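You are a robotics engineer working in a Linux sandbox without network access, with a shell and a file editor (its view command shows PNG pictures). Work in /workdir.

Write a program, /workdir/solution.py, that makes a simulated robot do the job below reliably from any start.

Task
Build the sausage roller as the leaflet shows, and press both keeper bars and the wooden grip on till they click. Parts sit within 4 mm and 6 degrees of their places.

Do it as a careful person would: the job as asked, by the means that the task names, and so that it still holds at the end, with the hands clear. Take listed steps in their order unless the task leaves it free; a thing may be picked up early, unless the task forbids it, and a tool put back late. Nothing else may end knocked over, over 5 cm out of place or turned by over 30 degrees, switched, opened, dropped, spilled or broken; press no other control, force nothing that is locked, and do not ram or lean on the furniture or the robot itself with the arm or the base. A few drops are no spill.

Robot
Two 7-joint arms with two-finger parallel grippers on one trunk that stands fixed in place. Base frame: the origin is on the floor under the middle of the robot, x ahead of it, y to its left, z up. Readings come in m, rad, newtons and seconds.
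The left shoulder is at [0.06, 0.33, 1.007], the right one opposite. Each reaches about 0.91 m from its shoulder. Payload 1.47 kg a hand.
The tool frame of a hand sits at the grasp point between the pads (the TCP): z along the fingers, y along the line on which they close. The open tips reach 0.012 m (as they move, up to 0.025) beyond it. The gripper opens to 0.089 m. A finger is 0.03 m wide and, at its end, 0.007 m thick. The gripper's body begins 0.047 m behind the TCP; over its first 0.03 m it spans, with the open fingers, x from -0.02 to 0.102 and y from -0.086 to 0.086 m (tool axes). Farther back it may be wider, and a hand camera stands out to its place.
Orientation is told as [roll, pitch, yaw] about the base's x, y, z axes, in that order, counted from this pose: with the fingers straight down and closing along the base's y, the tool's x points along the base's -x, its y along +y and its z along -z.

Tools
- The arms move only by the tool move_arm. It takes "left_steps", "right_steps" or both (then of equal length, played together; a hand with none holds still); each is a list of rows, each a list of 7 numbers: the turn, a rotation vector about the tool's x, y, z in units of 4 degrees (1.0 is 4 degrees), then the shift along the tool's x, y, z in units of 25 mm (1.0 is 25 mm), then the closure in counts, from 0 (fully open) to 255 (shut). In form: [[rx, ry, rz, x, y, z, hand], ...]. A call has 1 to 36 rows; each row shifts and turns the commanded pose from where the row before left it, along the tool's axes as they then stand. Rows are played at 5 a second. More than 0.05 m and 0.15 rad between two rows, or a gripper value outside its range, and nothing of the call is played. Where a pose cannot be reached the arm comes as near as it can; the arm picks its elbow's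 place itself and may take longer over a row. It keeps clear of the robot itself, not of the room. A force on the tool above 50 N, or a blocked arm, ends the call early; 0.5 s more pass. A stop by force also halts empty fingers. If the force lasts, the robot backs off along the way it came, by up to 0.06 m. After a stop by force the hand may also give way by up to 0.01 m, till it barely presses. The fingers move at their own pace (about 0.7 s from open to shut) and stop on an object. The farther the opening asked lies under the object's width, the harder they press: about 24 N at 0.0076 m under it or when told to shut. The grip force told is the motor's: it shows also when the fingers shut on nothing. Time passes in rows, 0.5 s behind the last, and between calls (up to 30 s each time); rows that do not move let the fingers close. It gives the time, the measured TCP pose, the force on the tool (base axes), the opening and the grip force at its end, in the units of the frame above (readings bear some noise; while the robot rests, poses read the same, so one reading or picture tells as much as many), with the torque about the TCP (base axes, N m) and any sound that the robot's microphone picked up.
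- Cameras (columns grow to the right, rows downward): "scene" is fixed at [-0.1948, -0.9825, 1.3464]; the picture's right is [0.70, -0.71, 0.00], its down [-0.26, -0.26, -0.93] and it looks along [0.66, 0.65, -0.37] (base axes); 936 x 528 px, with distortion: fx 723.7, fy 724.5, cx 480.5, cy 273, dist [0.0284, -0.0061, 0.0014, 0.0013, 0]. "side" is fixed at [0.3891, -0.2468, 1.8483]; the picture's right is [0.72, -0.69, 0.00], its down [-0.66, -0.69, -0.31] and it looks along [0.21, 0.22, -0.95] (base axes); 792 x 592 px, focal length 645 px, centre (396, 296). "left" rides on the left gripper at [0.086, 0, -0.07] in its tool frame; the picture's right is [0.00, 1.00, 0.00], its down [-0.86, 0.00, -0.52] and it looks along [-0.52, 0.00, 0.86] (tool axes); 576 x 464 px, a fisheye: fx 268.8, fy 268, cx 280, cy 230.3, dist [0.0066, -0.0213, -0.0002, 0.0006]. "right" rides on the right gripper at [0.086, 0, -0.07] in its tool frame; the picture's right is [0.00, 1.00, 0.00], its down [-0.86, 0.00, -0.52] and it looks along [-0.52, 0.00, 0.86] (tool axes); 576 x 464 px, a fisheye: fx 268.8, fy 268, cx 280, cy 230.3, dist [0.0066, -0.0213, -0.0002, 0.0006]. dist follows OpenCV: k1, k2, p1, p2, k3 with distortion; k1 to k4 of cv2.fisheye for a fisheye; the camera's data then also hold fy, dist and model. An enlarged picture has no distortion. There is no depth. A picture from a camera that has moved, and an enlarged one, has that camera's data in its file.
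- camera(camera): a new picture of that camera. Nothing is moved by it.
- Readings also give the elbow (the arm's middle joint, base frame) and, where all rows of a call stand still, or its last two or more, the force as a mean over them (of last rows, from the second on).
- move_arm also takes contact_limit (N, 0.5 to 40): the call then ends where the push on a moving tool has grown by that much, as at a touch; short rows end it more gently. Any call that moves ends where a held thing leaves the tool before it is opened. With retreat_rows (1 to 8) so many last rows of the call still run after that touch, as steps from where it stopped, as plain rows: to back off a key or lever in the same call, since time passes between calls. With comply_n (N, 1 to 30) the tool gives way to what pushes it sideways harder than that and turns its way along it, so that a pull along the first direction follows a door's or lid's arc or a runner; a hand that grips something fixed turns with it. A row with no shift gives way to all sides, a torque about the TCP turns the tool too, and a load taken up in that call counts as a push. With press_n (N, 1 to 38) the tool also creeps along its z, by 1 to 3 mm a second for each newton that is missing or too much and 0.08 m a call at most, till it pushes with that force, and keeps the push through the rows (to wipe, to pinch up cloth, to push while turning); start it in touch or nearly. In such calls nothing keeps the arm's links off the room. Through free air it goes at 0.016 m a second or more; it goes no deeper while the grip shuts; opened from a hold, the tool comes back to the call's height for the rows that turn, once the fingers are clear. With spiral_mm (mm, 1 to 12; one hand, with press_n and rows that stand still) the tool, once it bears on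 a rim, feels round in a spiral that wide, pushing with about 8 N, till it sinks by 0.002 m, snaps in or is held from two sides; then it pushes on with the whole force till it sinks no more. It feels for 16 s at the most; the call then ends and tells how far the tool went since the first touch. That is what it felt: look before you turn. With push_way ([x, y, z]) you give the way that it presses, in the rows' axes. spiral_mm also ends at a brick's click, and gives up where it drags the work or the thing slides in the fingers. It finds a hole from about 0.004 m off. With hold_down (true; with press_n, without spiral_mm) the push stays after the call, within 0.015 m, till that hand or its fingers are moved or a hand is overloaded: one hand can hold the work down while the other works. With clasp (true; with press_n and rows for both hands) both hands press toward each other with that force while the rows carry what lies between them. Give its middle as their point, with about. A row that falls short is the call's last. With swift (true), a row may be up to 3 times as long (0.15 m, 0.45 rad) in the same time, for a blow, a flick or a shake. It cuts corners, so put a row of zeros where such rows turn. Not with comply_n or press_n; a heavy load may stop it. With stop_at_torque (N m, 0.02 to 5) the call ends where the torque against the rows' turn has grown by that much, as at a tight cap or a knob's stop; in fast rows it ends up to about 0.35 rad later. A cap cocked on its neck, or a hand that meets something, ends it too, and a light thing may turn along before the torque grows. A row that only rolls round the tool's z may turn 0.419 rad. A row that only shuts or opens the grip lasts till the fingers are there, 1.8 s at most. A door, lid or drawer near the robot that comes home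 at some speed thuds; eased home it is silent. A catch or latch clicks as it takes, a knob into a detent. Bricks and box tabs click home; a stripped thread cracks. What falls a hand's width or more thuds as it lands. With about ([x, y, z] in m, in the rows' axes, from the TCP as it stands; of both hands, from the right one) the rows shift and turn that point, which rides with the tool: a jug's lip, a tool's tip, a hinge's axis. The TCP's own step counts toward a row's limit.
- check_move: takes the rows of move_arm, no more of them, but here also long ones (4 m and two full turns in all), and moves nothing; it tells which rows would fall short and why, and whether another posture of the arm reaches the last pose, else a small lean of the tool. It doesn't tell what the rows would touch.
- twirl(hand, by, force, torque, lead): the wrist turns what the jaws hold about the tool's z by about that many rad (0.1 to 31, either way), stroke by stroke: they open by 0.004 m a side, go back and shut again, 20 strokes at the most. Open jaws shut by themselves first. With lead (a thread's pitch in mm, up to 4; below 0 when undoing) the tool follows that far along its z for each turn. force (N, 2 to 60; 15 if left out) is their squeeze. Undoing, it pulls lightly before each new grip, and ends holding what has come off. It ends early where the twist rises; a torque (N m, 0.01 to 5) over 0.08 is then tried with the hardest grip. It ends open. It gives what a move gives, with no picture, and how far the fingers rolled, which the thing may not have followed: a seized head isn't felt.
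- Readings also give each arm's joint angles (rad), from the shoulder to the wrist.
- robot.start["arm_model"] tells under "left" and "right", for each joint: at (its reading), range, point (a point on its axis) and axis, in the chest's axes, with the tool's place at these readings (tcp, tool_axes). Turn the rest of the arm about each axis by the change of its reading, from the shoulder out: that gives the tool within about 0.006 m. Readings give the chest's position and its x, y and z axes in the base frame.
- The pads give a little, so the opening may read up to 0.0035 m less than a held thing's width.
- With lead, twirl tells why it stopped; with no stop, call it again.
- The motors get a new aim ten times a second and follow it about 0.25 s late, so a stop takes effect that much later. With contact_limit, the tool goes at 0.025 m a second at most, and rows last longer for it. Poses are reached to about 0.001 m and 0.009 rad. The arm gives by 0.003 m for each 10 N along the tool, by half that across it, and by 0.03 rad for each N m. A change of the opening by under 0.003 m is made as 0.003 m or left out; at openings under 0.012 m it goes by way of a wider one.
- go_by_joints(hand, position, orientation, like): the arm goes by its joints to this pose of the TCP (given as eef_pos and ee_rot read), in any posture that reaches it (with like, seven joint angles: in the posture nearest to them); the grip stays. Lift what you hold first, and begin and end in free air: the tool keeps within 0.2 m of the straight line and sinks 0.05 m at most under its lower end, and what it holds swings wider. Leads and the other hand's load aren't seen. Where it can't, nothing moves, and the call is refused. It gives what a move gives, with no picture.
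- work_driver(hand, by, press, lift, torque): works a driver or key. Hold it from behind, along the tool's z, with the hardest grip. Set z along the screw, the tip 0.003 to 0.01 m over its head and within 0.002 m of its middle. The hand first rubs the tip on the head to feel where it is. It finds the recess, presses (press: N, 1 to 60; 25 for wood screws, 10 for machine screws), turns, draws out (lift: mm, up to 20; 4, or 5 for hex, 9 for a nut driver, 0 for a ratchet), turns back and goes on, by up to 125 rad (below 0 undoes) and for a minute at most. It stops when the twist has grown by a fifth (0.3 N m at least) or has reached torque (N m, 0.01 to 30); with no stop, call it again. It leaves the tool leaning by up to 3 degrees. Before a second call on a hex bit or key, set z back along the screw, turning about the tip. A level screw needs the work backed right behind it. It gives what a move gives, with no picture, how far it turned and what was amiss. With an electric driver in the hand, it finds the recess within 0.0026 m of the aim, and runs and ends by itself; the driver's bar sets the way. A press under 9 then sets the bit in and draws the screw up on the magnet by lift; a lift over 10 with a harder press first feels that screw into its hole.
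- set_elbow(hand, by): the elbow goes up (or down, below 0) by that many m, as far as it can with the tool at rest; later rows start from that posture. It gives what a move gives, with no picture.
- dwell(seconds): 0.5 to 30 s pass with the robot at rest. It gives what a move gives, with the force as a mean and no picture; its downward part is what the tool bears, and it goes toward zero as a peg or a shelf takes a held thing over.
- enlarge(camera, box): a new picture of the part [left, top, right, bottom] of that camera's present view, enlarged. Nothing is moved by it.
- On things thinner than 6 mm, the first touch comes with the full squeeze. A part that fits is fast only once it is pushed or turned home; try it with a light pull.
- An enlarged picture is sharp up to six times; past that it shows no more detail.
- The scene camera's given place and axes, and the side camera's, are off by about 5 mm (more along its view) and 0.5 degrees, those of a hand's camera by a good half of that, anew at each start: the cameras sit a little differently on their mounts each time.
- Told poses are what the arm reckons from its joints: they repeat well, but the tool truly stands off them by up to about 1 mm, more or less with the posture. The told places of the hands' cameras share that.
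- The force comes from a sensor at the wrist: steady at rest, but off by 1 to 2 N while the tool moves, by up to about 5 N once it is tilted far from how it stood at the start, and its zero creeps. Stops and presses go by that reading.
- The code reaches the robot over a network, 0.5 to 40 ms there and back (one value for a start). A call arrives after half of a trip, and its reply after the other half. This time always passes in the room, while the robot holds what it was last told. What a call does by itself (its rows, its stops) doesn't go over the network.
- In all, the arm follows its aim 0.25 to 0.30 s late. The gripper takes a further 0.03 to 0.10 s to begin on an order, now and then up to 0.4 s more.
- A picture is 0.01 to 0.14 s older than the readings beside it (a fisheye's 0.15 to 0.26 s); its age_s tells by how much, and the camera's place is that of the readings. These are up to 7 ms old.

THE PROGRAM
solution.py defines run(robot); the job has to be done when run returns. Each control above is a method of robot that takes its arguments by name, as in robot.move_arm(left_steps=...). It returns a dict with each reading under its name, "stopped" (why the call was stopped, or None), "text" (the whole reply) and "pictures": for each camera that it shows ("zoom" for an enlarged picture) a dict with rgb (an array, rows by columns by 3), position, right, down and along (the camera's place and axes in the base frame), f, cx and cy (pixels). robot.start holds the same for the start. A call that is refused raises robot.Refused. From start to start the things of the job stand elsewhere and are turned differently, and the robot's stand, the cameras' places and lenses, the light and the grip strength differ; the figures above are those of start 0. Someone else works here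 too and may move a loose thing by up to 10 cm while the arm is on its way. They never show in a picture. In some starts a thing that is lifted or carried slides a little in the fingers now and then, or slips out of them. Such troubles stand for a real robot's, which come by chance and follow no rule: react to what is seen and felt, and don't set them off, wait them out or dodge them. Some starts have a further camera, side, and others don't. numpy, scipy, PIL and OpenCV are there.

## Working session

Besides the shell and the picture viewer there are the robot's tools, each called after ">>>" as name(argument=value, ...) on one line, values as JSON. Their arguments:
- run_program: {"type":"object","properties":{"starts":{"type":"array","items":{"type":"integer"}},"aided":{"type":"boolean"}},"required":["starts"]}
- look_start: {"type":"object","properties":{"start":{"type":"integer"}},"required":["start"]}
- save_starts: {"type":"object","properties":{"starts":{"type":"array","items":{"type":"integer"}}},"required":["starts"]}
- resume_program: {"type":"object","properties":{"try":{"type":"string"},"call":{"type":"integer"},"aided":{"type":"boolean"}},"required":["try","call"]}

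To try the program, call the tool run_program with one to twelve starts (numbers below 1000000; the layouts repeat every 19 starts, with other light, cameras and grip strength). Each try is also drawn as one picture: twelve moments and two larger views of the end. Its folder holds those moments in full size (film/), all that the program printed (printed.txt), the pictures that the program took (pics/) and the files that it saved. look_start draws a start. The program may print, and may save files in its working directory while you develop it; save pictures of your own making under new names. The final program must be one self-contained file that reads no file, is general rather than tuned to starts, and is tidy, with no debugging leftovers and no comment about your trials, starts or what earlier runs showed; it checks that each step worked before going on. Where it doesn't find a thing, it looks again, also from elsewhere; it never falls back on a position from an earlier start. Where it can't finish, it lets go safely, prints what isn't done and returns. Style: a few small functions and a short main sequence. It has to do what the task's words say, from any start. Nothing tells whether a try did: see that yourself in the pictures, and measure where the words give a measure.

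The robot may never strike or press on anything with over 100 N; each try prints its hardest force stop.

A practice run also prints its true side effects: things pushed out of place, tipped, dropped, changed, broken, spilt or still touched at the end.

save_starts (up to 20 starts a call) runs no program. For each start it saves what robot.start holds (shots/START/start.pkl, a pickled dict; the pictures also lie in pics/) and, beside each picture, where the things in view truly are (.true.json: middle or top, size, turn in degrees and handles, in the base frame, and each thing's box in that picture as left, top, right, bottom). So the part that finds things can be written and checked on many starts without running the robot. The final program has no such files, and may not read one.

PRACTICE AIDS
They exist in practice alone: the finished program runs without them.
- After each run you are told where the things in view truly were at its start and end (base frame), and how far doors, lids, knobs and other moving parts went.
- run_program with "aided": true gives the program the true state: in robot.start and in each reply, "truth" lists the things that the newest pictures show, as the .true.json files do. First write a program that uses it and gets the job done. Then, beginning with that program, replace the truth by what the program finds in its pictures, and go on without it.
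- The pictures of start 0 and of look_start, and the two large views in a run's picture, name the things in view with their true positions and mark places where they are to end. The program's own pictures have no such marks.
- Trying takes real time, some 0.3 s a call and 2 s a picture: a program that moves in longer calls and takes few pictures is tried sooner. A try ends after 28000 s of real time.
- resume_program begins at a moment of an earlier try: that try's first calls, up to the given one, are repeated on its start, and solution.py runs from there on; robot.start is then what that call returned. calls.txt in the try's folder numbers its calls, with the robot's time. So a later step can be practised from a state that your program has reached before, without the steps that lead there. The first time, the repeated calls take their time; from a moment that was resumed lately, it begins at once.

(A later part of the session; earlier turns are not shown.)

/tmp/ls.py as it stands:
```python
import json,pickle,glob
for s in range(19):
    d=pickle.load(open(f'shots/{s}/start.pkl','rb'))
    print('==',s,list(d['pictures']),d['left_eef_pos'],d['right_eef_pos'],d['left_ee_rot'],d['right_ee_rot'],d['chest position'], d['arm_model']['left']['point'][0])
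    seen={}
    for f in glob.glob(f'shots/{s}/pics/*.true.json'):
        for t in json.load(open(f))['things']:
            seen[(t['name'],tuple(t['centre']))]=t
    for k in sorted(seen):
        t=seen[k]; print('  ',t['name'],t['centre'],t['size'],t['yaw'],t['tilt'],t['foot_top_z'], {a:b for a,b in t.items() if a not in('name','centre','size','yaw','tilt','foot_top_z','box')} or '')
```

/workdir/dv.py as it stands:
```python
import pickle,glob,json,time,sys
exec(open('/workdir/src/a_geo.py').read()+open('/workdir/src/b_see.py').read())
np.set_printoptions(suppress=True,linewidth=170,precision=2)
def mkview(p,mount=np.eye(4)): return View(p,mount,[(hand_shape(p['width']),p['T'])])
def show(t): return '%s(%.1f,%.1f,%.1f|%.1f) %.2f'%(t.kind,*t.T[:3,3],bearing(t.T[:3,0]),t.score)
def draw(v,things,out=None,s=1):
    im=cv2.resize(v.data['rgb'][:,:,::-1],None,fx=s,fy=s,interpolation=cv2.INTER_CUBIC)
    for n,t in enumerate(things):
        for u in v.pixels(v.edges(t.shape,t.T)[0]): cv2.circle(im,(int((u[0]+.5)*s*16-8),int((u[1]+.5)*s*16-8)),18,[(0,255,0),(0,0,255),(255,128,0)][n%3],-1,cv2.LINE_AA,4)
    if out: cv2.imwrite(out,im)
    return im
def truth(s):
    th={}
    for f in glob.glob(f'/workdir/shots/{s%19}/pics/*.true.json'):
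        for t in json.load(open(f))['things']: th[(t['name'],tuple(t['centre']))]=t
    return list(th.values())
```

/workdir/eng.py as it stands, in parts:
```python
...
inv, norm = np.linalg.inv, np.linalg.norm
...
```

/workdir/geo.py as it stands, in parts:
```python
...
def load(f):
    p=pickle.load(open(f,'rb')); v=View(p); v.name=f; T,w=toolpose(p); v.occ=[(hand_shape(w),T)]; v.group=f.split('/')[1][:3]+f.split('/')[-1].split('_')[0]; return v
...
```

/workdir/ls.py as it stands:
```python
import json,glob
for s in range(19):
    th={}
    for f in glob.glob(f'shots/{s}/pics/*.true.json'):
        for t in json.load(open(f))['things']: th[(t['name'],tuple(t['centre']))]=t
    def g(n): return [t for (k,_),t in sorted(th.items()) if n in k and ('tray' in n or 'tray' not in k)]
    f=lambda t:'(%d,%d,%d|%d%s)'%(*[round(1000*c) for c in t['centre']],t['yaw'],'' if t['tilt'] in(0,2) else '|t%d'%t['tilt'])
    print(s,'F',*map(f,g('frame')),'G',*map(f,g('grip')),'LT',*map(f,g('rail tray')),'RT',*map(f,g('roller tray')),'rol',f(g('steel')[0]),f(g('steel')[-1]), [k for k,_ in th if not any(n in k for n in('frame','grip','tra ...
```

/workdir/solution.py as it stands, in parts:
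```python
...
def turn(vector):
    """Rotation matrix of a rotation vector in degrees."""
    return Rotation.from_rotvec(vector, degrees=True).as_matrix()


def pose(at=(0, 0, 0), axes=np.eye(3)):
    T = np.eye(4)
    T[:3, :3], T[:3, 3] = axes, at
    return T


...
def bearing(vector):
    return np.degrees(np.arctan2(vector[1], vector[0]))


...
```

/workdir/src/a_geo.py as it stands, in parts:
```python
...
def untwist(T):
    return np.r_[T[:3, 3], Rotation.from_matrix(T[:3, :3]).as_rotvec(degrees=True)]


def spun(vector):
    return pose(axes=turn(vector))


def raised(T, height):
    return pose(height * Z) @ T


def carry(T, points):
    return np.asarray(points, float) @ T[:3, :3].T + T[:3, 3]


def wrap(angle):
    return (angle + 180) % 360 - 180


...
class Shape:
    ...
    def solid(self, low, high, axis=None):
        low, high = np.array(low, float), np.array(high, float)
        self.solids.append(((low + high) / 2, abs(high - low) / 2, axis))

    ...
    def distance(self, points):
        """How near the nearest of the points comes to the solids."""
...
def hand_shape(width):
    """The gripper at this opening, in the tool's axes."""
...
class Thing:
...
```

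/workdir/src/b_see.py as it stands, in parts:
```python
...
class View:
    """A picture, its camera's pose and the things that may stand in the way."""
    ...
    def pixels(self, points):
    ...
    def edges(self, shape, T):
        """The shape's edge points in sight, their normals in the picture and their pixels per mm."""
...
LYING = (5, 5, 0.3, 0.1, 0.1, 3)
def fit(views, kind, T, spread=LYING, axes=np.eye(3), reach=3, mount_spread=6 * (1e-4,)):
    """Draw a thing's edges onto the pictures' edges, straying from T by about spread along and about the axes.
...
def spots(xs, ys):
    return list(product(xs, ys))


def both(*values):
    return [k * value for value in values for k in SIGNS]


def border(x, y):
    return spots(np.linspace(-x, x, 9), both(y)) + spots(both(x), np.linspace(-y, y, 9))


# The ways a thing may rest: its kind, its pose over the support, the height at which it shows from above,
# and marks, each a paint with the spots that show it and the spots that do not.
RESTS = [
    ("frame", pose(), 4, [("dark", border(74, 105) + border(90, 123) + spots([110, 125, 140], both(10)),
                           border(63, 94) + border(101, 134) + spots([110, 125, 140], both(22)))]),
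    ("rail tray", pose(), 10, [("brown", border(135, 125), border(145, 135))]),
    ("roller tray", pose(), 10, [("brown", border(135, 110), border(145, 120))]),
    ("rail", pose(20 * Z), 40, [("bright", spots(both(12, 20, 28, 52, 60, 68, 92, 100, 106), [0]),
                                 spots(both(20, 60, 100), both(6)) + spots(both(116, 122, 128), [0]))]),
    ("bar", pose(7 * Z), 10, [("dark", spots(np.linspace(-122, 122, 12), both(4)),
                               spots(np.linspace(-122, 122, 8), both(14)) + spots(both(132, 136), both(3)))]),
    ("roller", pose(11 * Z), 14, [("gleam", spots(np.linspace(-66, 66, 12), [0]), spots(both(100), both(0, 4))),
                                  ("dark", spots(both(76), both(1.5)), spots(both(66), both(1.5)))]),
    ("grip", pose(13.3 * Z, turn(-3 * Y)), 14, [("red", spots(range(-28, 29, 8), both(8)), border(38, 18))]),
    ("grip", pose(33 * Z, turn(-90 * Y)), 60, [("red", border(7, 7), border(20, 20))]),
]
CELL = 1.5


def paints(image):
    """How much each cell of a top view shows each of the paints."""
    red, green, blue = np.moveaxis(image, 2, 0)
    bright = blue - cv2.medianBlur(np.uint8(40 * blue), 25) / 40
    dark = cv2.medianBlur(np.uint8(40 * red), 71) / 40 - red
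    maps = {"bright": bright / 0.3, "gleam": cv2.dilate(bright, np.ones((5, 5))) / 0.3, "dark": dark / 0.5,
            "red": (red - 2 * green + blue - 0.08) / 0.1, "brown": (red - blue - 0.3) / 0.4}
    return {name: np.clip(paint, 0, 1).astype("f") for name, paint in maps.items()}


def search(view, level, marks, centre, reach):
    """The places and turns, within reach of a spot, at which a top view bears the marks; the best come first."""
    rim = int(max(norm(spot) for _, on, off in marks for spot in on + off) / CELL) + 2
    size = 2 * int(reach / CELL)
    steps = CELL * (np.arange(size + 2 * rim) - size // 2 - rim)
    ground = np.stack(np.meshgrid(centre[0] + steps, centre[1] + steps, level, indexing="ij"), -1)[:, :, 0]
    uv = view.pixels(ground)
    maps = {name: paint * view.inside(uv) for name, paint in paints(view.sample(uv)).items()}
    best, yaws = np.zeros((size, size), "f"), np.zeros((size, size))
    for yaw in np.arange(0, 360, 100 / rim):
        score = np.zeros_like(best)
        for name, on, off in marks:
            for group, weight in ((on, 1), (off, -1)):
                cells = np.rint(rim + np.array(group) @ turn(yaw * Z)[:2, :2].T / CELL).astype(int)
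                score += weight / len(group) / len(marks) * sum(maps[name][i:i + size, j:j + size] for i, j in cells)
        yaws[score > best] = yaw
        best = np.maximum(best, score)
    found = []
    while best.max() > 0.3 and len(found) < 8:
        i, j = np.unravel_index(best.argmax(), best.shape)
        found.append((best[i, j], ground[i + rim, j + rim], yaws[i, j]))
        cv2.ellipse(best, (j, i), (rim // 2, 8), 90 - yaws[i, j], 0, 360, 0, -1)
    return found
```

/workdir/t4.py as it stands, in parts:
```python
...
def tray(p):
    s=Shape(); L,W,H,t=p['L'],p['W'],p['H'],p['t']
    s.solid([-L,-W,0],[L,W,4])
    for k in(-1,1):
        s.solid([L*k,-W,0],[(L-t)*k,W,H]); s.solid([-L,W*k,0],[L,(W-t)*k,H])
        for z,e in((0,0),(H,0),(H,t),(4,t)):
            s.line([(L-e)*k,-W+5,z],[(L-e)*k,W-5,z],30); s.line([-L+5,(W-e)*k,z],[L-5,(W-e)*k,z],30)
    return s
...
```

```bash
cd /workdir
python - <<'E'
s=open('src/b_see.py').read()
old=s[s.index('# The ways a thing may rest'):s.index('def search(')]
new='''# The ways a thing may rest: its kind, its pose over the support, the height at which it shows from above,
# and marks, each a paint with the spots that show it and the spots that do not.
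RESTS = [
    ("frame", pose(), 4, [("dark", border(74, 105) + border(90, 123) + spots([110, 125, 140], both(10)),
                           border(63, 94) + border(101, 134) + spots([110, 125, 140], both(22)))]),
    ("rail tray", pose(), 10, [("brown", border(135, 125), border(145, 135))]),
    ("roller tray", pose(), 10, [("brown", border(135, 110), border(145, 120))]),
    ("rail", pose(20 * Z), 40, [("bright", spots(both(12, 20, 28, 52, 60, 68, 92, 100, 106), [0]),
                                 spots(both(20, 60, 100), both(6)) + spots(both(113, 120, 128), [0]))]),
    ("bar", pose(7 * Z), 10, [("black", spots(both(20, 50, 80, 110, 124), both(4)),
                               spots(both(20, 70, 120), both(13)) + spots(both(132, 138), both(3)))]),
    ("roller", pose(11 * Z), 14, [("gleam", spots(np.linspace(-66, 66, 12), [0]), spots(both(100), both(0, 4))),
                                  ("dark", spots(both(76), both(1.5)), spots(both(76), both(15)))]),
    ("grip", pose(13.3 * Z, turn(-3 * Y)), 14, [("red", spots(range(-30, 31, 10), both(8)), border(38, 18))]),
    ("grip", pose(33 * Z, turn(-90 * Y)), 60, [("red", border(7, 7), border(20, 20))]),
]
CELL = 1.5


def paints(image):
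    """How much each cell of a top view shows each of the paints."""
    white = np.median(image[image[..., 2] >= np.percentile(image[..., 2], 75)], axis=0)
    red, green, blue = np.moveaxis(image - white, 2, 0)
    bright = image[..., 2] - cv2.medianBlur(np.uint8(40 * image[..., 2]), 25) / 40
    dark = cv2.medianBlur(np.uint8(40 * image[..., 0]), 71) / 40 - image[..., 0]
    brown = (green - blue - 0.1) / 0.12
    maps = {"bright": bright / 0.3, "gleam": cv2.dilate(bright, np.ones((5, 5))) / 0.3, "dark": dark / 0.5,
            "black": np.minimum(dark / 0.4, 1 - brown), "brown": brown,
            "red": np.minimum(red - green - 0.14, red - 2 * green + blue - 0.02) / 0.08}
    return {name: np.clip(paint, 0, 1).astype("f") for name, paint in maps.items()}


'''
s=s.replace(old,new)
s=s.replace('''    while best.max() > 0.3 and len(found) < 8:''','''    while best.max() > 0.45 and len(found) < 8:''')
s+='''def refit(views, kind, T, spread=LYING, along=4):
    """The best of the fits that start at T and a little to each side of it."""
    starts = [0 * X, along * X, -along * X, 2.5 * Y, -2.5 * Y]
    return max((fit(views, kind, T @ pose(start), spread)[0] for start in starts), key=lambda thing: thing.score)


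'''
open('src/b_see.py','w').write(s)
E
cat > t2.py <<'E'
from dv import *
mounts=pickle.load(open('tmp/mounts.pkl','rb'))
for s in (0,1,9,10,15,16):
    d=pickle.load(open(f'runs/008_start{s}/survey.pkl','rb'))
    for side,kinds,name in(('left',('rail','bar','grip'),'tray'),('right',('roller',),'tray')):
        v=mkview(d[side+'_'+name],mounts[s,side]); v2=mkview(d[side+'_'+name+'z'],mounts[s,side])
        for k,rest,h,marks in RESTS:
            if k not in kinds: continue
            t=time.time(); z=740 if 'tray' in k or k=='frame' else 744
            c=search(v,z+h,marks,[700,0 if name=='mid' else 320 if side=='left' else -320],220)[:6 if k=='roller' else 3]
            F=[refit([v2],k,pose([*p[:2],z],turn(y*Z))@rest,(5,5,2 if k=='roller' else .3,.1,.1,3)) for _,p,y in c]
            print(s,k,'%.1f'%(time.time()-t),' '.join('(%d,%d|%d %.2f %.2f)'%(*f.T[:2,3],bearing(f.T[:,0]),a[0],f.score) for a,f in zip(c,F)))
E
python t2.py
```

```text
0 rail 0.5 (639,386|0 0.96 0.84) (638,431|0 0.91 0.83) (575,430|0 0.63 0.41)
0 bar 0.5 (640,296|0 1.00 0.87) (639,341|0 1.00 0.88) (679,131|-10 0.59 0.41)
0 grip 0.2 (614,231|165 0.94 0.50)
0 grip 0.3 (628,241|-131 0.91 0.37) (601,246|128 0.89 0.38) (611,249|-86 0.78 0.27)
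0 roller 0.5 (713,-334|98 0.91 0.62) (558,-356|-81 0.89 0.67) (851,-413|76 0.86 0.60) (610,-349|-81 0.85 0.65) (662,-341|99 0.82 0.66) (904,-105|-151 0.80 0.38)
1 rail 0.5 (677,359|0 0.95 0.90) (676,404|-179 0.86 0.86) (597,359|0 0.64 0.59)
1 bar 0.4 (677,269|0 1.00 0.78) (677,314|-179 0.98 0.87) (486,196|-48 0.55 0.27)
1 grip 0.2 (640,206|166 0.90 0.76) (623,205|-179 0.46 0.43)
1 grip 0.3 (623,226|-168 0.91 0.51) (654,216|160 0.89 0.39) (636,220|59 0.79 0.42)
1 roller 0.6 (710,-292|87 0.95 0.74) (658,-289|87 0.93 0.73) (606,-285|86 0.92 0.64) (554,-291|86 0.90 0.81) (878,-388|76 0.88 0.56) (902,-105|31 0.73 0.38)
9 rail 0.5 (664,355|2 0.96 0.87) (662,400|-177 0.86 0.85) (594,352|-177 0.57 0.39)
9 bar 0.5 (668,264|2 1.00 0.83) (666,310|-177 1.00 0.90) (663,104|2 0.67 0.48)
9 grip 0.2 (723,202|5 1.00 0.83) (742,206|10 0.49 0.36)
9 grip 0.3 (721,217|48 0.89 0.31) (692,216|21 0.89 0.36) (707,227|-142 0.63 0.20)
9 roller 0.5 (626,-321|-88 0.94 0.63) (727,-318|-87 0.89 0.71) (678,-319|-88 0.88 0.69) (574,-322|-88 0.86 0.66) (910,-102|-153 0.83 0.39) (781,-288|-96 0.76 0.52)
10 rail 0.5 (689,322|2 0.93 0.91) (687,367|-177 0.89 0.83) (619,319|2 0.60 0.56)
10 bar 0.4 (691,277|-177 1.00 0.83) (693,232|2 0.99 0.88) (627,229|2 0.60 0.58)
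10 grip 0.2 (707,170|120 0.61 0.47) (688,171|155 0.45 0.31)
10 grip 0.3 (696,183|125 0.99 0.84) (697,181|-58 0.54 0.83) (690,199|-150 0.50 0.37)
10 roller 0.5 (778,-353|-88 0.97 0.77) (726,-355|-87 0.95 0.74) (825,-351|-87 0.95 0.65) (673,-356|-87 0.94 0.73) (621,-358|-88 0.94 0.79) (841,-349|-75 0.70 0.47)
15 rail 0.5 (650,347|-172 0.96 0.88) (645,391|-172 0.92 0.88) (571,336|-172 0.64 0.57)
15 bar 0.4 (656,302|-172 0.99 0.87) (662,257|7 0.97 0.91) (589,294|-172 0.57 0.56)
15 grip 0.3 (593,211|35 0.99 0.88) (613,233|37 0.46 0.47)
15 grip 0.3 (605,230|152 0.92 0.54) (582,213|171 0.90 0.37) (615,243|-91 0.48 0.41)
15 roller 0.6 (713,-331|-82 0.96 0.76) (661,-337|-82 0.94 0.69) (558,-350|-82 0.93 0.78) (610,-343|-83 0.91 0.68) (905,-357|90 0.89 0.75) (904,-104|28 0.78 0.41)
16 rail 0.5 (667,280|176 0.93 0.83) (670,325|-3 0.85 0.86) (747,275|-3 0.52 0.55)
16 bar 0.5 (663,235|176 1.00 0.85) (661,190|-3 0.99 0.88) (587,195|-3 0.61 0.55)
16 grip 0.2 (622,150|170 0.96 0.82)
16 grip 0.3 (610,173|-148 0.91 0.42) (636,173|32 0.88 0.25)
16 roller 0.6 (559,-433|-87 0.83 0.70) (715,-422|-87 0.81 0.62) (612,-430|-87 0.80 0.59) (663,-428|-87 0.80 0.52) (769,-422|-86 0.66 0.66) (526,-443|55 0.65 0.40)
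```

```bash
cd /workdir && python - <<'E'
s=open('src/b_see.py').read()
s=s.replace('("roller", pose(11 * Z), 14,','("roller", pose(11 * Z), 12,')
s=s[:s.index('def refit(')]+'''def refit(views, kind, T, spread=LYING):
    """The best of the fits that start at T, a little to each end of it, and turned end for end."""
    starts = [T @ pose(shift * X) for shift in (0, 4, -4)]
    if kind == "grip":
        starts += [pose(start[:3, 3], turn(180 * Z) @ T[:3, :3]) for start in starts]
    return max((fit(views, kind, start, spread)[0] for start in starts), key=lambda thing: thing.score)


'''
open('src/b_see.py','w').write(s)
E
cat > src/c_arm.py <<'E'
# The arms

DOWN = np.diag([-1.0, 1.0, -1.0])
CAMERA = pose([86, 0, -70], np.array([[0, 1, 0], [-0.8559, 0, -0.5171], [-0.5171, 0, 0.8559]]).T)
LONGEST = 643


class Trouble(Exception):
    """A step did not work."""


def pointing(roll, pitch, yaw):
    """The tool's axes for an orientation as the robot tells it."""
    return Rotation.from_euler("xyz", [roll, pitch, yaw], degrees=True).as_matrix() @ DOWN


def angles_of(T):
    return Rotation.from_matrix(T[:3, :3] @ DOWN).as_euler("xyz", degrees=True)


def camera_over(spot, height, yaw, pitch=25):
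    """The tool pose that puts the hand's camera at this height over a spot of the table."""
    axes = pointing(0, pitch, yaw)
    return pose([*spot, TABLE + height] - axes @ CAMERA[:3, 3], axes)


class Arm:
    def __init__(self, robot, side):
        self.robot, self.side = robot, side
        model = robot.start["arm_model"][side]
        self.shoulder = 1000 * (np.array(robot.start["chest position"]) + model["point"][0])
        self.outward, self.twist_sign = np.sign(self.shoulder[1]), np.sign(model["axis"][6][2])
        self.home = camera_over([620, 350 * self.outward], 340, 180)
        self.closure, self.mount, self.heard = 0, np.eye(4), ""
        self.note(robot.start)
        self.aim = self.T

    def note(self, reply):
        def read(name):
            return np.array(reply[f"{self.side}_{name}"])
        self.T = pose(1000 * read("eef_pos"), pointing(*np.degrees(read("ee_rot"))))
        self.width, self.force = 1000 * read("grip_width"), read("force")
        self.twist = self.twist_sign * np.degrees(read("joint angles")[6])

    def stretch(self, T):
        """How far from the shoulder the wrist has to stand for this tool pose."""
        way = self.shoulder - T[..., :3, 3] + 247 * T[..., :3, 2]
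        along = (way * T[..., :3, 2]).sum(-1)
        return np.hypot(along, np.sqrt((way ** 2).sum(-1) - along ** 2) - 76)

    def twist_for(self, T):
        """The last joint's angle for this tool pose; 0 has the camera on the far side."""
        return wrap(bearing(T[..., :3, 0].T) - bearing((T[..., :3, 3] - self.shoulder).T))

    def effort(self, T):
        """How awkward these tool poses are; infinite where the arm does not reach."""
        stretch, twist_angle, fingers = self.stretch(T), self.twist_for(T), T[..., :3, 2]
        out = (T[..., :3, 3] - self.shoulder)[..., :2]
        outward = (fingers[..., :2] * out).sum(-1) / norm(out, axis=-1)
        ok = (stretch < LONGEST) & (abs(twist_angle) < 150) & (fingers[..., 2] < -0.5) & (outward > -0.3)
        ok &= T[..., 2, 0] > -0.3
        cost = np.maximum(stretch - 620, 0) / 20 + (twist_angle / 110) ** 2 + 6 * abs(T[..., 2, 1])
        return np.where(ok, cost + 5 * np.maximum(-T[..., 2, 0], 0), np.inf)

    def play(self, poses, rest=0, **options):
        """Run through the poses, then rest for some rows. Gives the reason if the arm stopped early."""
        poses = [self.aim, *poses]
        steps = [untwist(inv(a) @ b) for a, b in zip(poses, poses[1:])] + rest * [np.zeros(6)]
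        rows = [[*(step[3:] / 4).tolist(), *(step[:3] / 25).tolist(), self.closure] for step in steps]
        for first in range(0, len(rows), 36):
            reply = self.robot.move_arm(**{f"{self.side}_steps": rows[first:first + 36]}, **options)
            self.note(reply)
            self.heard += reply["text"]
            if reply["stopped"]:
                break
        miss = untwist(inv(poses[-1]) @ self.T)
        self.aim = self.T if reply["stopped"] or norm(miss[:3]) > 2.5 or norm(miss[3:]) > 1 else poses[-1]
        return reply["stopped"]

    def move(self, *targets, step=35, **options):
        """Go through the targets in straight lines, drawn in where the arm is too short."""
        poses, here, twist_angle = [], self.aim, self.twist
        for target in targets:
            a, b = angles_of(here), angles_of(target)
            swing = bearing(target[:3, 3] - self.shoulder) - bearing(here[:3, 3] - self.shoulder)
            about = self.twist_for(target) - twist_angle + swing
            change = np.r_[b[:2] - a[:2], about + wrap(b[2] - a[2] - about)]
            way = target[:3, 3] - here[:3, 3]
            count = int(max(norm(way) / step, abs(change).sum() / 7.5)) + 1
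            for k in np.arange(1, count + 1) / count:
                T = pose(here[:3, 3] + k * way, pointing(*(a + k * change)))
                while k < 1 and self.stretch(T) > LONGEST + 3:
                    T[:2, 3] += 0.002 * (self.shoulder - T[:3, 3])[:2]
                poses.append(T)
            here, twist_angle = target, self.twist_for(target)
        return self.play(poses, **options)

    def go(self, *targets, **options):
        """A move that has to arrive."""
        stopped = self.move(*targets, **options)
        if stopped or norm((self.T - targets[-1])[:3, 3]) > 5:
            raise Trouble(f"the {self.side} arm did not arrive ({stopped})")

    def travel(self, target, height, **options):
        """Go to a pose by way of at least this height over the table."""
        level = max(TABLE + height, min(self.aim[2, 3], target[2, 3]))
        corners = [raised(T, level - T[2, 3]) for T in (self.aim, target) if T[2, 3] < level - 1]
        self.go(*corners, target, **options)

    def open_to(self, width):
        self.closure = float(np.clip((89.9 - width) / 0.352, 0, 255))

    def grip(self, width):
        self.open_to(width)
        return self.play([], rest=2)

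    def look(self, screens=(), around=None, size=None):
        """A picture of the hand's camera: whole, or enlarged to size mm round a point."""
        if around is None:
            picture = self.robot.camera(camera=self.side)["pictures"][self.side]
        else:
            lens = View(self.robot.start["pictures"][self.side])
            lens.T = self.T @ CAMERA @ self.mount
            half = lens.data["f"] * np.arctan(size / 2 / norm(around - lens.T[:3, 3]))
            limit = np.array(lens.image.shape[1::-1])
            middle = np.clip(lens.pixels(around), half, limit - half)
            box = np.clip([middle - half, middle + half], 0, limit).ravel().tolist()
            picture = self.robot.enlarge(camera=self.side, box=box)["pictures"]["zoom"]
        return View(picture, self.mount, [(hand_shape(self.width), self.T), *((t.shape, t.T) for t in screens)])


E
cat > src/d_plan.py <<'E'
# Choosing grasps

def tip_of(width):
    return hand_shape(width).solids[0][0][2] + 21


@cache
def hand_points(width):
    """Points that fill the gripper and its camera."""
    shape, points = hand_shape(width), []
    shape.solid([30, -18, -105], [108, 18, -65])
    for centre, half, _ in shape.solids:
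        gap = 4 if half.min() < 8 else 9
        points += product(*(np.linspace(c - h, c + h, int(2 * h / gap) + 2) for c, h in zip(centre, half)))
    return np.array(points)


def clearance(T, width, things):
    """How near the hand, so placed and opened, comes to the table or one of the things."""
    points = carry(T, hand_points(width))
    points = points[points[:, 2] < points[:, 2].min() + 90]
    near = [thing for thing in things if thing.shape.distance(carry(inv(thing.T), points[::40])) < 40]
    return min([points[:, 2].min() - TABLE, *(thing.shape.distance(carry(inv(thing.T), points)) for thing in near)])


# For each part: its width between the pads, and where along it, how deep and at what lean the pads may take it.
# The depth is that of the pads' foremost corner past the part's axis. The first of each is liked best.
HOLDS = {
    "rail": (4, (0, *both(15, 30)), (10,), (20, 10, 0, 30, 40)),
    "bar": (14, (0, *both(20, 40, 60)), (3.5,), (15, 0, 25, 35)),
    "roller": (22, (0, *both(20)), (7, 5, 3, 1), (0, 10, 20, 30)),
    "grip": (27, (6, -6, 16, -16), (9, 6, 3), (45, 35, 55, 20, 0)),
}


@cache
def grasps(kind):
    """The ways to hold a part: a cost, the tool's pose in the part's axes and the width between the pads."""
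    width, alongs, depths, leans = HOLDS[kind]
    ways = []
    for along, depth, lean, end in product(alongs, depths, leans, (0, 180)):
        sin, cos = np.sin(np.radians(lean)), np.cos(np.radians(lean))
        T = pose([0, 0, 16 * sin - depth], pointing(0, lean, 180)) @ pose(-tip_of(width) * Z)
        cost = abs(along - alongs[0]) / 15 + (depths[0] - depth) ** 2 / 5 + abs(lean - leans[0]) / 15
        ways.append((cost, pose(along * X) @ spun(end * Z) @ T, width))
    if kind == "grip":
        for lean in (0, 10, 20, 30):
            ways.append((lean / 30, spun(90 * Y) @ pose(10 * Z, pointing(0, lean, 180)) @ pose(-tip_of(28) * Z), 28))
        for aside in (0, *both(6)):
            ways.append((5, pose([0, aside, -7], pointing(0, 0, 90)) @ pose(-tip_of(66) * Z), 66))
            ways.append((5, pose([0, aside, -7], pointing(0, 0, 270)) @ pose(-tip_of(66) * Z), 66))
    return sorted(ways, key=lambda way: way[0])


@cache
def likenesses(kind):
    """The turns of a part that make no difference."""
    rolls = range(0, 360, 5) if kind in ("roller", "grip") else [0]
    ends = [0] if kind == "grip" else [0, 180]
    return np.array([spun(end * Z) @ spun(roll * X) for end, roll in product(ends, rolls)])


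def stance(arm, kind, at, grasp, width, things, gaps, limit):
    """The cheapest way for the hand to stand at a part: a cost, the tool's pose and the opening."""
    poses = at @ likenesses(kind) @ grasp
    efforts, best = arm.effort(poses), (limit, None, None)
    for index in np.argsort(efforts):
        if efforts[index] >= best[0]:
            break
        T = poses[index]
        for gap in gaps:
            room = min(gap, clearance(T, width + 2 * gap, things), clearance(T, width, things))
            cost = efforts[index] + max(4 - room, 0) ** 2 / 2
            if room > 1 and cost < best[0] and clearance(T @ pose(-15 * Z), width + 2 * gap, things) > 1:
                best = cost, T, width + 2 * gap
            if room == gap:
                break
    return best


def plan_transfer(arms, part, goal, things, limit=20):
    """The cheapest way to bring a part to a goal in one grasp: a cost, the arm, its two stances and the width."""
    best = None
    for (cost, grasp, width), arm in product(grasps(part.kind), arms):
        if not np.isfinite(arm.effort(goal @ likenesses(part.kind) @ grasp).min()):
            continue
        taking = stance(arm, part.kind, part.T, grasp, width, things, (8, 5, 3), limit - cost)
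        if taking[1] is not None:
            giving = stance(arm, part.kind, goal, grasp, width, things, (4, 2.5), limit - cost - taking[0])
            if giving[1] is not None:
                limit = cost + taking[0] + giving[0]
                best = limit, arm, taking[1:], giving[1:], width
    return best


SEATS = [
    *(("rail", pose([82 * k, 0, 24], turn(90 * Z))) for k in SIGNS),
    *(("roller", pose([0, y, 35])) for y in range(-80, 81, 40)),
    *(("bar", pose([82 * k, 0, 51], turn(90 * Z))) for k in SIGNS),
    ("grip", pose([130, 0, 37], turn(-90 * Y))),
]


E
cat > dv.py <<'E'
import pickle,glob,json,time,sys
exec(''.join(open(f).read() for f in sorted(glob.glob('/workdir/src/*.py'))))
np.set_printoptions(suppress=True,linewidth=170,precision=2)
def mkview(p,mount=np.eye(4)): return View(p,mount,[(hand_shape(p['width']),p['T'])])
def show(t): return '%s(%.1f,%.1f,%.1f|%.1f) %.2f'%(t.kind,*t.T[:3,3],bearing(t.T[:3,0]),t.score)
def draw(v,things,out=None,s=1):
    im=cv2.resize(v.data['rgb'][:,:,::-1],None,fx=s,fy=s,interpolation=cv2.INTER_CUBIC)
    for n,t in enumerate(things):
        for u in v.pixels(v.edges(t.shape,t.T)[0]): cv2.circle(im,(int((u[0]+.5)*s*16-8),int((u[1]+.5)*s*16-8)),18,[(0,255,0),(0,0,255),(255,128,0)][n%3],-1,cv2.LINE_AA,4)
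    if out: cv2.imwrite(out,im)
    return im
def truth(s):
    th={}
    for f in glob.glob(f'/workdir/shots/{s%19}/pics/*.true.json'):
        for t in json.load(open(f))['things']: th[(t['name'],tuple(t['centre']))]=t
    return list(th.values())
def as_things(th):
    out=[]
    for t in th:
        n,c,y=t['name'],np.array(t['centre'])*1000,t['yaw']
        if 'frame' in n: out.append(Thing('frame',pose([*c[:2],740],turn(y*Z))@pose(-25.5*X)))
        elif 'tray' in n: out.append(Thing('rail tray' if 'rail' in n else 'roller tray',pose([*c[:2],740],turn((y+90)*Z))))
        elif 'rail' in n: out.append(Thing('rail',pose(c,turn(y*Z))))
        elif 'keeper' in n: out.append(Thing('bar',pose(c,turn((y+90)*Z))))
        elif 'steel' in n: out.append(Thing('roller',pose(c,turn(y*Z))))
        elif 'grip' in n: out.append(Thing('grip',pose(c,turn((y-90)*Z)@turn((t['tilt']-90)*Y))))
    return out
class Fake:
    def __init__(s,n): s.start=pickle.load(open(f'/workdir/shots/{n}/start.pkl','rb'))
E
cat > t6.py <<'E'
from dv import *
for s in map(int,sys.argv[1:]):
    arms=[Arm(Fake(s),k) for k in('left','right')]; th=as_things(truth(s)); F=[t for t in th if t.kind=='frame'][0]
    out=[]; t0=time.time()
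    seats=sorted(SEATS,key=lambda k:(['rail','roller','bar','grip'].index(k[0]),-norm((F.T@k[1])[:2,3]-arms[k[0]=='roller'].shoulder[:2])))
    for kind,seat in seats:
        part=min([t for t in th if t.kind==kind and t.score==1],key=lambda t:t.T[0,3]+(t.T[1,3] if kind!='roller' else 0))
        th.remove(part)
        p=plan_transfer(arms,part,F.T@seat,th)
        th.append(Thing(kind,F.T@seat,.5))
        if p is None: out.append(kind+':NONE'); continue
        c,arm,a,b,w=p; G=inv(part.T)@a[0]
        out.append('%s:%s%.0f[%d %s>%s]'%(kind[:2],arm.side[0],c,round(carry(G,24*Z)[0]),'%d,%d,%d'%tuple(angles_of(a[0]).round()),'%d,%d'%tuple(angles_of(b[0]).round()[::2])))
    print(s,'%.0fs'%(time.time()-t0),' '.join(out))
E
python t6.py 0 1 5 10 12 15 16
```

```text
0 18s ra:l0[0 0,20,180>0,169] ra:l0[0 0,20,180>0,169] ro:r3[0 0,30,98>0,-101] ro:r2[0 0,0,98>15,-101] ro:r2[0 0,0,98>10,-101] ro:r2[0 0,0,98>10,-101] ro:r11[0 20,0,-102>0,-101] ba:l0[0 0,15,180>0,169] ba:l0[0 0,15,180>0,169] grip:NONE
1 11s ra:l0[0 0,20,-179>0,93] ra:l0[0 0,20,-179>0,93] ro:r1[0 0,0,-94>0,-177] ro:r2[0 0,0,-94>-10,-177] ro:r2[0 0,0,-94>-10,-177] ro:r2[0 0,0,-94>-10,-177] ro:r16[0 25,9,-98>0,-177] ba:l0[0 0,15,-179>0,93] ba:l0[0 0,15,-179>0,93] grip:NONE
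5 2s ra:l0[0 0,20,-176>0,174] ra:l0[0 0,20,-176>0,174] ro:r3[0 0,0,-92>25,-96] ro:r2[0 0,0,-92>15,-96] ro:r2[0 0,0,-92>10,-96] ro:r2[0 0,0,-92>10,-96] ro:r4[0 10,0,-92>10,-96] ba:l1[0 0,25,-176>0,174] ba:l0[0 0,15,-176>0,174] grip:NONE
10 2s rail:NONE ra:l0[0 0,20,-177>0,82] ro:r2[0 0,10,92>-5,171] ro:r2[0 0,0,92>-10,172] ro:r2[0 0,0,92>-10,172] ro:r2[0 -5,0,92>-10,172] ro:r4[0 -15,0,92>-5,172] ba:r6[-40 0,35,-177>0,-98] ba:l0[0 0,15,-177>0,82] gr:l0[10 0,0,168>0,142]
12 2s ra:l1[0 0,30,178>0,-175] ra:l0[0 0,20,178>0,-175] ro:r3[0 0,0,94>20,-85] ro:r2[0 0,0,94>10,-85] ro:r2[0 0,0,94>10,-85] ro:r3[0 -5,0,94>10,-85] ro:r4[0 -15,0,94>5,-85] ba:l1[0 0,25,178>0,-175] ba:l0[0 0,15,178>0,-175] grip:NONE
15 14s ra:l0[0 0,20,-173>0,-179] ra:l0[0 0,20,-173>0,-179] ro:r2[0 0,0,96>15,-89] ro:r2[0 0,0,96>10,-89] ro:r2[0 0,0,96>10,-89] ro:r2[0 0,0,96>10,-89] roller:NONE ba:l0[0 0,15,-173>0,-179] ba:l0[0 0,15,-173>0,-179] grip:NONE
16 3s ra:l1[0 0,30,176>0,-166] ra:l0[0 0,20,176>0,-166] ro:r2[0 0,0,93>10,-76] ro:r2[0 0,0,93>10,-76] ro:r2[0 0,0,93>10,-76] ro:r2[0 0,0,93>10,-76] ro:r3[0 -5,0,93>5,-76] ba:l2[0 0,35,176>0,-166] ba:l0[0 0,15,176>0,-166] grip:NONE
```

```bash
cd /workdir && cat > src/e_job.py <<'E'
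# Finding things

LEAST = {"frame": 0.3, "rail tray": 0.22, "roller tray": 0.22, "rail": 0.45, "bar": 0.5, "roller": 0.35, "grip": 0.4}


class Bench:
    """What is known of the things on the table."""

    def __init__(self, robot):
        self.arms = [Arm(robot, "left"), Arm(robot, "right")]
        self.frame, self.trays, self.loose, self.filled = None, [], [], []

    def built(self):
        return [self.frame, *(Thing(SEATS[seat][0], self.frame.T @ SEATS[seat][1]) for seat in self.filled)]

    def things(self, but=None):
        return [thing for thing in self.built() + self.trays + self.loose if thing is not but]

    def missing(self, kind):
        return [seat for seat, (name, _) in enumerate(SEATS) if name == kind and seat not in self.filled]

    def support(self, spot):
        """The height of the table or tray floor at a spot."""
        floor = np.array([[spot[0], spot[1], TABLE + 2]])
        return TABLE + 4 * any(tray.shape.distance(carry(inv(tray.T), floor)) < 0 for tray in self.trays)


def detect(bench, view, kinds, centre):
    """The things of these kinds that a view shows round a spot, the surest first."""
    found, eye = [], view.T[:3, 3]
    for kind, rest, height, marks in RESTS:
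        if kind in kinds:
            for paint, spot, yaw in search(view, TABLE + 2 + height, marks, centre, 230):
                if paint > LEAST[kind] + 0.2:
                    floor = bench.support(spot) if kind in HOLDS else TABLE
                    spot = spot + (eye - spot) * (floor + height - spot[2]) / (eye - spot)[2]
                    found.append(refit([view], kind, pose([*spot[:2], floor], turn(yaw * Z)) @ rest))
                    found[-1].score *= paint
    return sorted((thing for thing in found if thing.score > LEAST[thing.kind]), key=lambda thing: -thing.score)


def overlaps(part, things):
    core = carry(part.T, np.linspace(-1, 1, 15)[:, None] * X * abs(np.array(part.shape.solids[0][0][0]) + 0) * 0
                 + np.linspace(-0.9, 0.9, 15)[:, None] * X * HALF_LENGTH[part.kind])
    return any(thing.shape.distance(carry(inv(thing.T), core)) < 4 for thing in things)


HALF_LENGTH = {"rail": 109.5, "bar": 126, "roller": 91, "grip": 33}


def scan(bench, arm, T):
    """Look over the table from a tool pose and note the loose parts seen there."""
    arm.travel(T, 150, rest=3)
    view = arm.look()
    centre = np.array([700, view.T[1, 3]])
    known = [part for part in bench.loose if abs(part.T[:2, 3] - centre).max() > 220]
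    for part in detect(bench, view, [kind for kind in HOLDS if bench.missing(kind)], centre):
        if not overlaps(part, bench.built() + known):
            known.append(part)
    bench.loose = known


def over_middle(arm):
    return camera_over([600, 20 * arm.outward], 320, 180 - 30 * arm.outward)


def find_frame(bench, arm):
    """Look for the frame from over the middle of the table, then from each side."""
    for shift in (0, 150, -120):
        arm.travel(pose(shift * arm.outward * Y) @ over_middle(arm), 150, rest=3)
        view = arm.look()
        for bench.frame in detect(bench, view, ["frame"], [680, view.T[1, 3]])[:1]:
            return view
    raise Trouble("the frame was not found")


def calibrate(bench, arm):
    """Find how the hand's camera sits on its mount, from three different views of the frame."""
    views = [find_frame(bench, arm)]
    for yaw in (60, -120):
        spot = bench.frame.T[:2, 3] + [-50, 40 * arm.outward]
        arm.go(pose([min(spot[0], 630), spot[1], TABLE + 190], pointing(0, 0, 180 + yaw * arm.outward)), rest=3)
        views.append(arm.look())
    for count, reach in ((1, 6), (3, 14), (3, 8), (3, 4)):
        bench.frame, change = fit(views[:count], "frame", bench.frame.T, (9, 9, 0.01, 0.01, 0.01, 3), reach=reach,
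                                  mount_spread=(3, 3, 4, 0.3, 0.3, 0.3))
        arm.mount = arm.mount @ change
        for view in views[count:]:
            view.T = view.T @ change
    if bench.frame.score < 0.5:
        raise Trouble(f"the {arm.side} camera could not be calibrated")


def survey(bench):
    for arm in bench.arms:
        arm.travel(arm.home, 150)
    for arm in bench.arms:
        calibrate(bench, arm)
        arm.go(arm.home, rest=3)
        view = arm.look()
        bench.trays += detect(bench, view, ["rail tray", "roller tray"], [700, view.T[1, 3]])[:1]
    for arm in bench.arms:
        scan(bench, arm, arm.home)


# Handling

ENTRY = {"rail": 40, "roller": 12, "bar": 10, "grip": 24}
HELD = (3, 0.5, 3, 0.3, 3, 0.3)
SEEN_AGAIN = (3, 3, 0.5, 0.1, 0.1, 1)


def near_end(arm, kind, T):
    """The end of a part that the hand's camera sees."""
    ends = carry(T, np.outer(SIGNS, X) * (HALF_LENGTH[kind] - 12))
    return ends[0] if kind == "grip" else ends[np.argmax(ends @ arm.T[:3, 0])]


def close_views(arm, kind, T, screens):
    return [arm.look(screens), arm.look(screens, near_end(arm, kind, T), 110 if kind == "grip" else 80)]


def pick(bench, part, goal, plan):
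    """Take a part up for a goal. Gives the tool's pose there, the opening to let go with and the part in the hand."""
    arm = plan[1]
    for _ in range(3):
        _, _, (T, opening), (target, release), width = plan
        arm.open_to(opening)
        arm.travel(T @ pose(-45 * Z), 110, rest=3)
        seen = refit(close_views(arm, part.kind, part.T, bench.things(part)), part.kind, part.T)
        if seen.score < 0.45:
            raise Trouble(f"a {part.kind} is not where it was seen")
        part.T = seen.T
        plan = plan_transfer([arm], part, goal, bench.things(part))
        if plan is None:
            raise Trouble(f"a {part.kind} cannot be grasped")
        if norm(untwist(inv(T) @ plan[2][0])) < 15:
            break
    _, _, (T, opening), (target, release), width = plan
    arm.open_to(opening)
    arm.go(T @ pose(-25 * Z))
    arm.go(T, step=4, contact_limit=6, rest=1)
    arm.grip(max(width - 9, 0))
    if abs(arm.width - width + 1) > 3.5:
        raise Trouble(f"the grasp missed a {part.kind}")
    bench.loose.remove(part)
    return target, release


def carry_to(arm, target):
    arm.go(raised(arm.aim, 25), step=8)
    arm.travel(target, 110, rest=3)


def align(bench, arm, kind, held, seat, height):
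    """Bring the held part to this height over its seat, by sight. Gives its pose in the hand."""
    for _ in range(4):
        part = Thing(kind, arm.T @ held)
        views = close_views(arm, kind, part.T, bench.built())
        seen = fit(views, kind, part.T, HELD, arm.T[:3, :3])[0]
        for view in views:
            view.screens = [view.screens[0], *view.screens[2:], (seen.shape, seen.T)]
        frame = fit(views, "frame", bench.frame.T, SEEN_AGAIN)[0]
        if min(seen.score, frame.score) < 0.4:
            raise Trouble(f"the {kind} or its seat is not where it should be")
        bench.frame, held = frame, inv(arm.T) @ seen.T
        target = raised(frame.T @ seat, height) @ inv(held)
        miss = untwist(inv(arm.T) @ target)
        if norm(miss[:3]) + 2 * norm(miss[3:]) < 1.6:
            break
        arm.go(target, step=8, rest=3)
    return held


def lower(arm, depth, limit=5):
    """Go straight down till something is touched. Gives how far short the hand stopped."""
    target = raised(arm.aim, -depth)
    arm.move(target, step=2.5, contact_limit=limit, rest=1)
    return (arm.T - target)[2, 3]


def let_go(arm, opening):
    arm.grip(opening)
    arm.go(arm.aim @ pose(-45 * Z), step=10, rest=3)


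def install(bench, kind):
    seats = bench.missing(kind)
    hand = bench.arms[kind == "roller"]
    index = max(seats, key=lambda seat: norm(((bench.frame.T @ SEATS[seat][1])[:3, 3] - hand.shoulder)))
    goal = bench.frame.T @ SEATS[index][1]
    best = None
    for part in bench.loose:
        if part.kind == kind:
            plan = plan_transfer(bench.arms, part, goal, bench.things(part), best[1][0] if best else 20)
            best = (part, plan) if plan else best
    if best is None:
        raise Trouble("no plan")
    part, plan = best
    arm = plan[1]
    target, release = pick(bench, part, goal, plan)
    held = inv(arm.T) @ part.T
    options = goal @ likenesses(kind)
    seat = inv(bench.frame.T) @ options[np.argmin(norm((options - target @ held)[:, :3, :3], axis=(1, 2)))]
    carry_to(arm, raised(target, ENTRY[kind] + 12))
    held = align(bench, arm, kind, held, seat, ENTRY[kind] + 6)
    short = lower(arm, ENTRY[kind] + 6)
    note("short", short)
    if kind in ("bar", "grip"):
        for _ in range(12):
            arm.go(raised(arm.aim, -1), rest=2)
            if arm.force[2] > 30:
                break
    let_go(arm, release)
    bench.filled.append(index)
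    arm.travel(arm.home, 150)


def run(robot):
    bench = Bench(robot)
    survey(bench)
    for kind, _ in SEATS:
        install(bench, kind)
E
cat > devtail.py <<'E'


# ---- development only
import pickle, time, traceback, os
np.set_printoptions(suppress=True, linewidth=200, precision=2)
_log = None; _n = [0]; _bench = [None]
def note(*a):
    global _log
    if _log is None: _log = open('log.txt', 'w')
    print(*a, file=_log, flush=True)
def _p(T): return '(%.1f,%.1f,%.1f|%.1f,%.1f,%.1f)' % (*T[:3, 3], *Rotation.from_matrix(T[:3, :3]).as_euler('xyz', degrees=True))
def _t(T): return '(%.1f,%.1f,%.1f|%.1f,%.1f,%.1f)' % (*T[:3, 3], *angles_of(T))
class _Robot:
    def __init__(s, r): s.r, s.start, s.Refused, s.last = r, r.start, r.Refused, r.start
    def __getattr__(s, name):
        def call(**kw):
            _n[0] += 1
            rep = s.last = getattr(s.r, name)(**kw)
            if name not in ('camera', 'enlarge', 'check_move'):
                side = 'left' if 'left_steps' in kw or kw.get('hand') == 'left' else 'right'
                T = pose(1000 * np.array(rep[side + '_eef_pos']), pointing(*np.degrees(rep[side + '_ee_rot'])))
                extra = {k: v for k, v in rep.items() if not k.startswith(('left_', 'right_', 'chest')) and k not in ('t', 'text', 'pictures', 'truth', 'stopped')}
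                lines = [l for l in rep['text'].split('\n') if l.strip() and not l.startswith(('left_', 'right_', 'chest', 't:'))]
                note('  #%d t%.0f %s n%d %s w%.1f F%s' % (_n[0], rep['t'], side[0], len(kw.get(side + '_steps', [])), _t(T), 1000 * rep[side + '_grip_width'], np.round(rep[side + '_force'], 1)),
                     {k: v for k, v in kw.items() if 'steps' not in k} or '', rep['stopped'] or '', extra or '', ' | '.join(lines)[:300])
            return rep
        return call
_look = Arm.look
def _look2(self, screens=(), around=None, size=None):
    v = _look(self, screens, around, size); v.n = _n[0]
    pickle.dump(dict(v.data, T=self.T, width=self.width, mount=self.mount, screens=[(t.kind, t.T) for t in screens], truth=self.robot.last.get('truth')), open('v%03d.pkl' % _n[0], 'wb'))
    return v
Arm.look = _look2
_fit = fit; _quiet = [0]; _fits = []
def fit(views, kind, T, *a, **k):
    r = _fit(views, kind, T, *a, **k)
    if not _quiet[0]:
        note('    fit', [v.n for v in views], kind, _p(r[0].T), 'moved', untwist(inv(T) @ r[0].T), '%.2f' % r[0].score)
        _fits.append(([v.n for v in views], kind, T, r[0].T)); pickle.dump(_fits, open('fits.pkl', 'wb'))
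    return r
_refit = refit
def refit(views, kind, T, *a, **k):
    _quiet[0] += 1; r = _refit(views, kind, T, *a, **k); _quiet[0] -= 1
    if not _quiet[0]:
        note('    refit', [v.n for v in views], kind, _p(r.T), 'moved', untwist(inv(T) @ r.T), '%.2f' % r.score)
        _fits.append(([v.n for v in views], kind, T, r.T)); pickle.dump(_fits, open('fits.pkl', 'wb'))
    return r
_detect = detect
def detect(bench, view, *a, **k):
    _quiet[0] += 1; r = _detect(bench, view, *a, **k); _quiet[0] -= 1
    note('    detect', view.n, ' '.join('%s(%.0f,%.0f,%.0f|%.0f)%.2f' % (t.kind, *t.T[:3, 3], bearing(t.T[:3, 0]), t.score) for t in r))
    return r
_init = Trouble.__init__
def _tr(self, *a): note('TROUBLE', *a); _init(self, *a)
Trouble.__init__ = _tr
def _wrap(name):
    f = globals()[name]
    def g(*a, **k):
        note(name.upper(), *[x for x in a if isinstance(x, (str, int, float))], *[x.kind + _p(x.T) for x in a if isinstance(x, Thing)], '#%d' % _n[0])
        if a and isinstance(a[0], Bench):
            b = a[0]
            pickle.dump(dict(frame=b.frame and b.frame.T, trays=[(t.kind, t.T) for t in b.trays], loose=[(t.kind, t.T) for t in b.loose], filled=b.filled, mounts=[m.mount for m in b.arms]), open('state%03d.pkl' % _n[0], 'wb'))
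        return f(*a, **k)
    globals()[name] = g
for _name in ('install', 'pick', 'align', 'let_go', 'calibrate', 'scan'):
    _wrap(_name)
_run = run
def run(robot):
    t = time.process_time()
    try: _run(_Robot(robot))
    except Exception as e:
        note(traceback.format_exc()); print('EXC', repr(e))
    print('calls', _n[0], 'cpu %.0f' % (time.process_time() - t))
E
cat > build.sh <<'E'
#!/bin/bash
cd /workdir; cat src/*.py > solution.py
[ "$1" = final ] || cat devtail.py $2 >> solution.py
python -m py_compile solution.py && wc -l solution.py
E
chmod +x build.sh; ./build.sh dev
```

```text
951 solution.py
```

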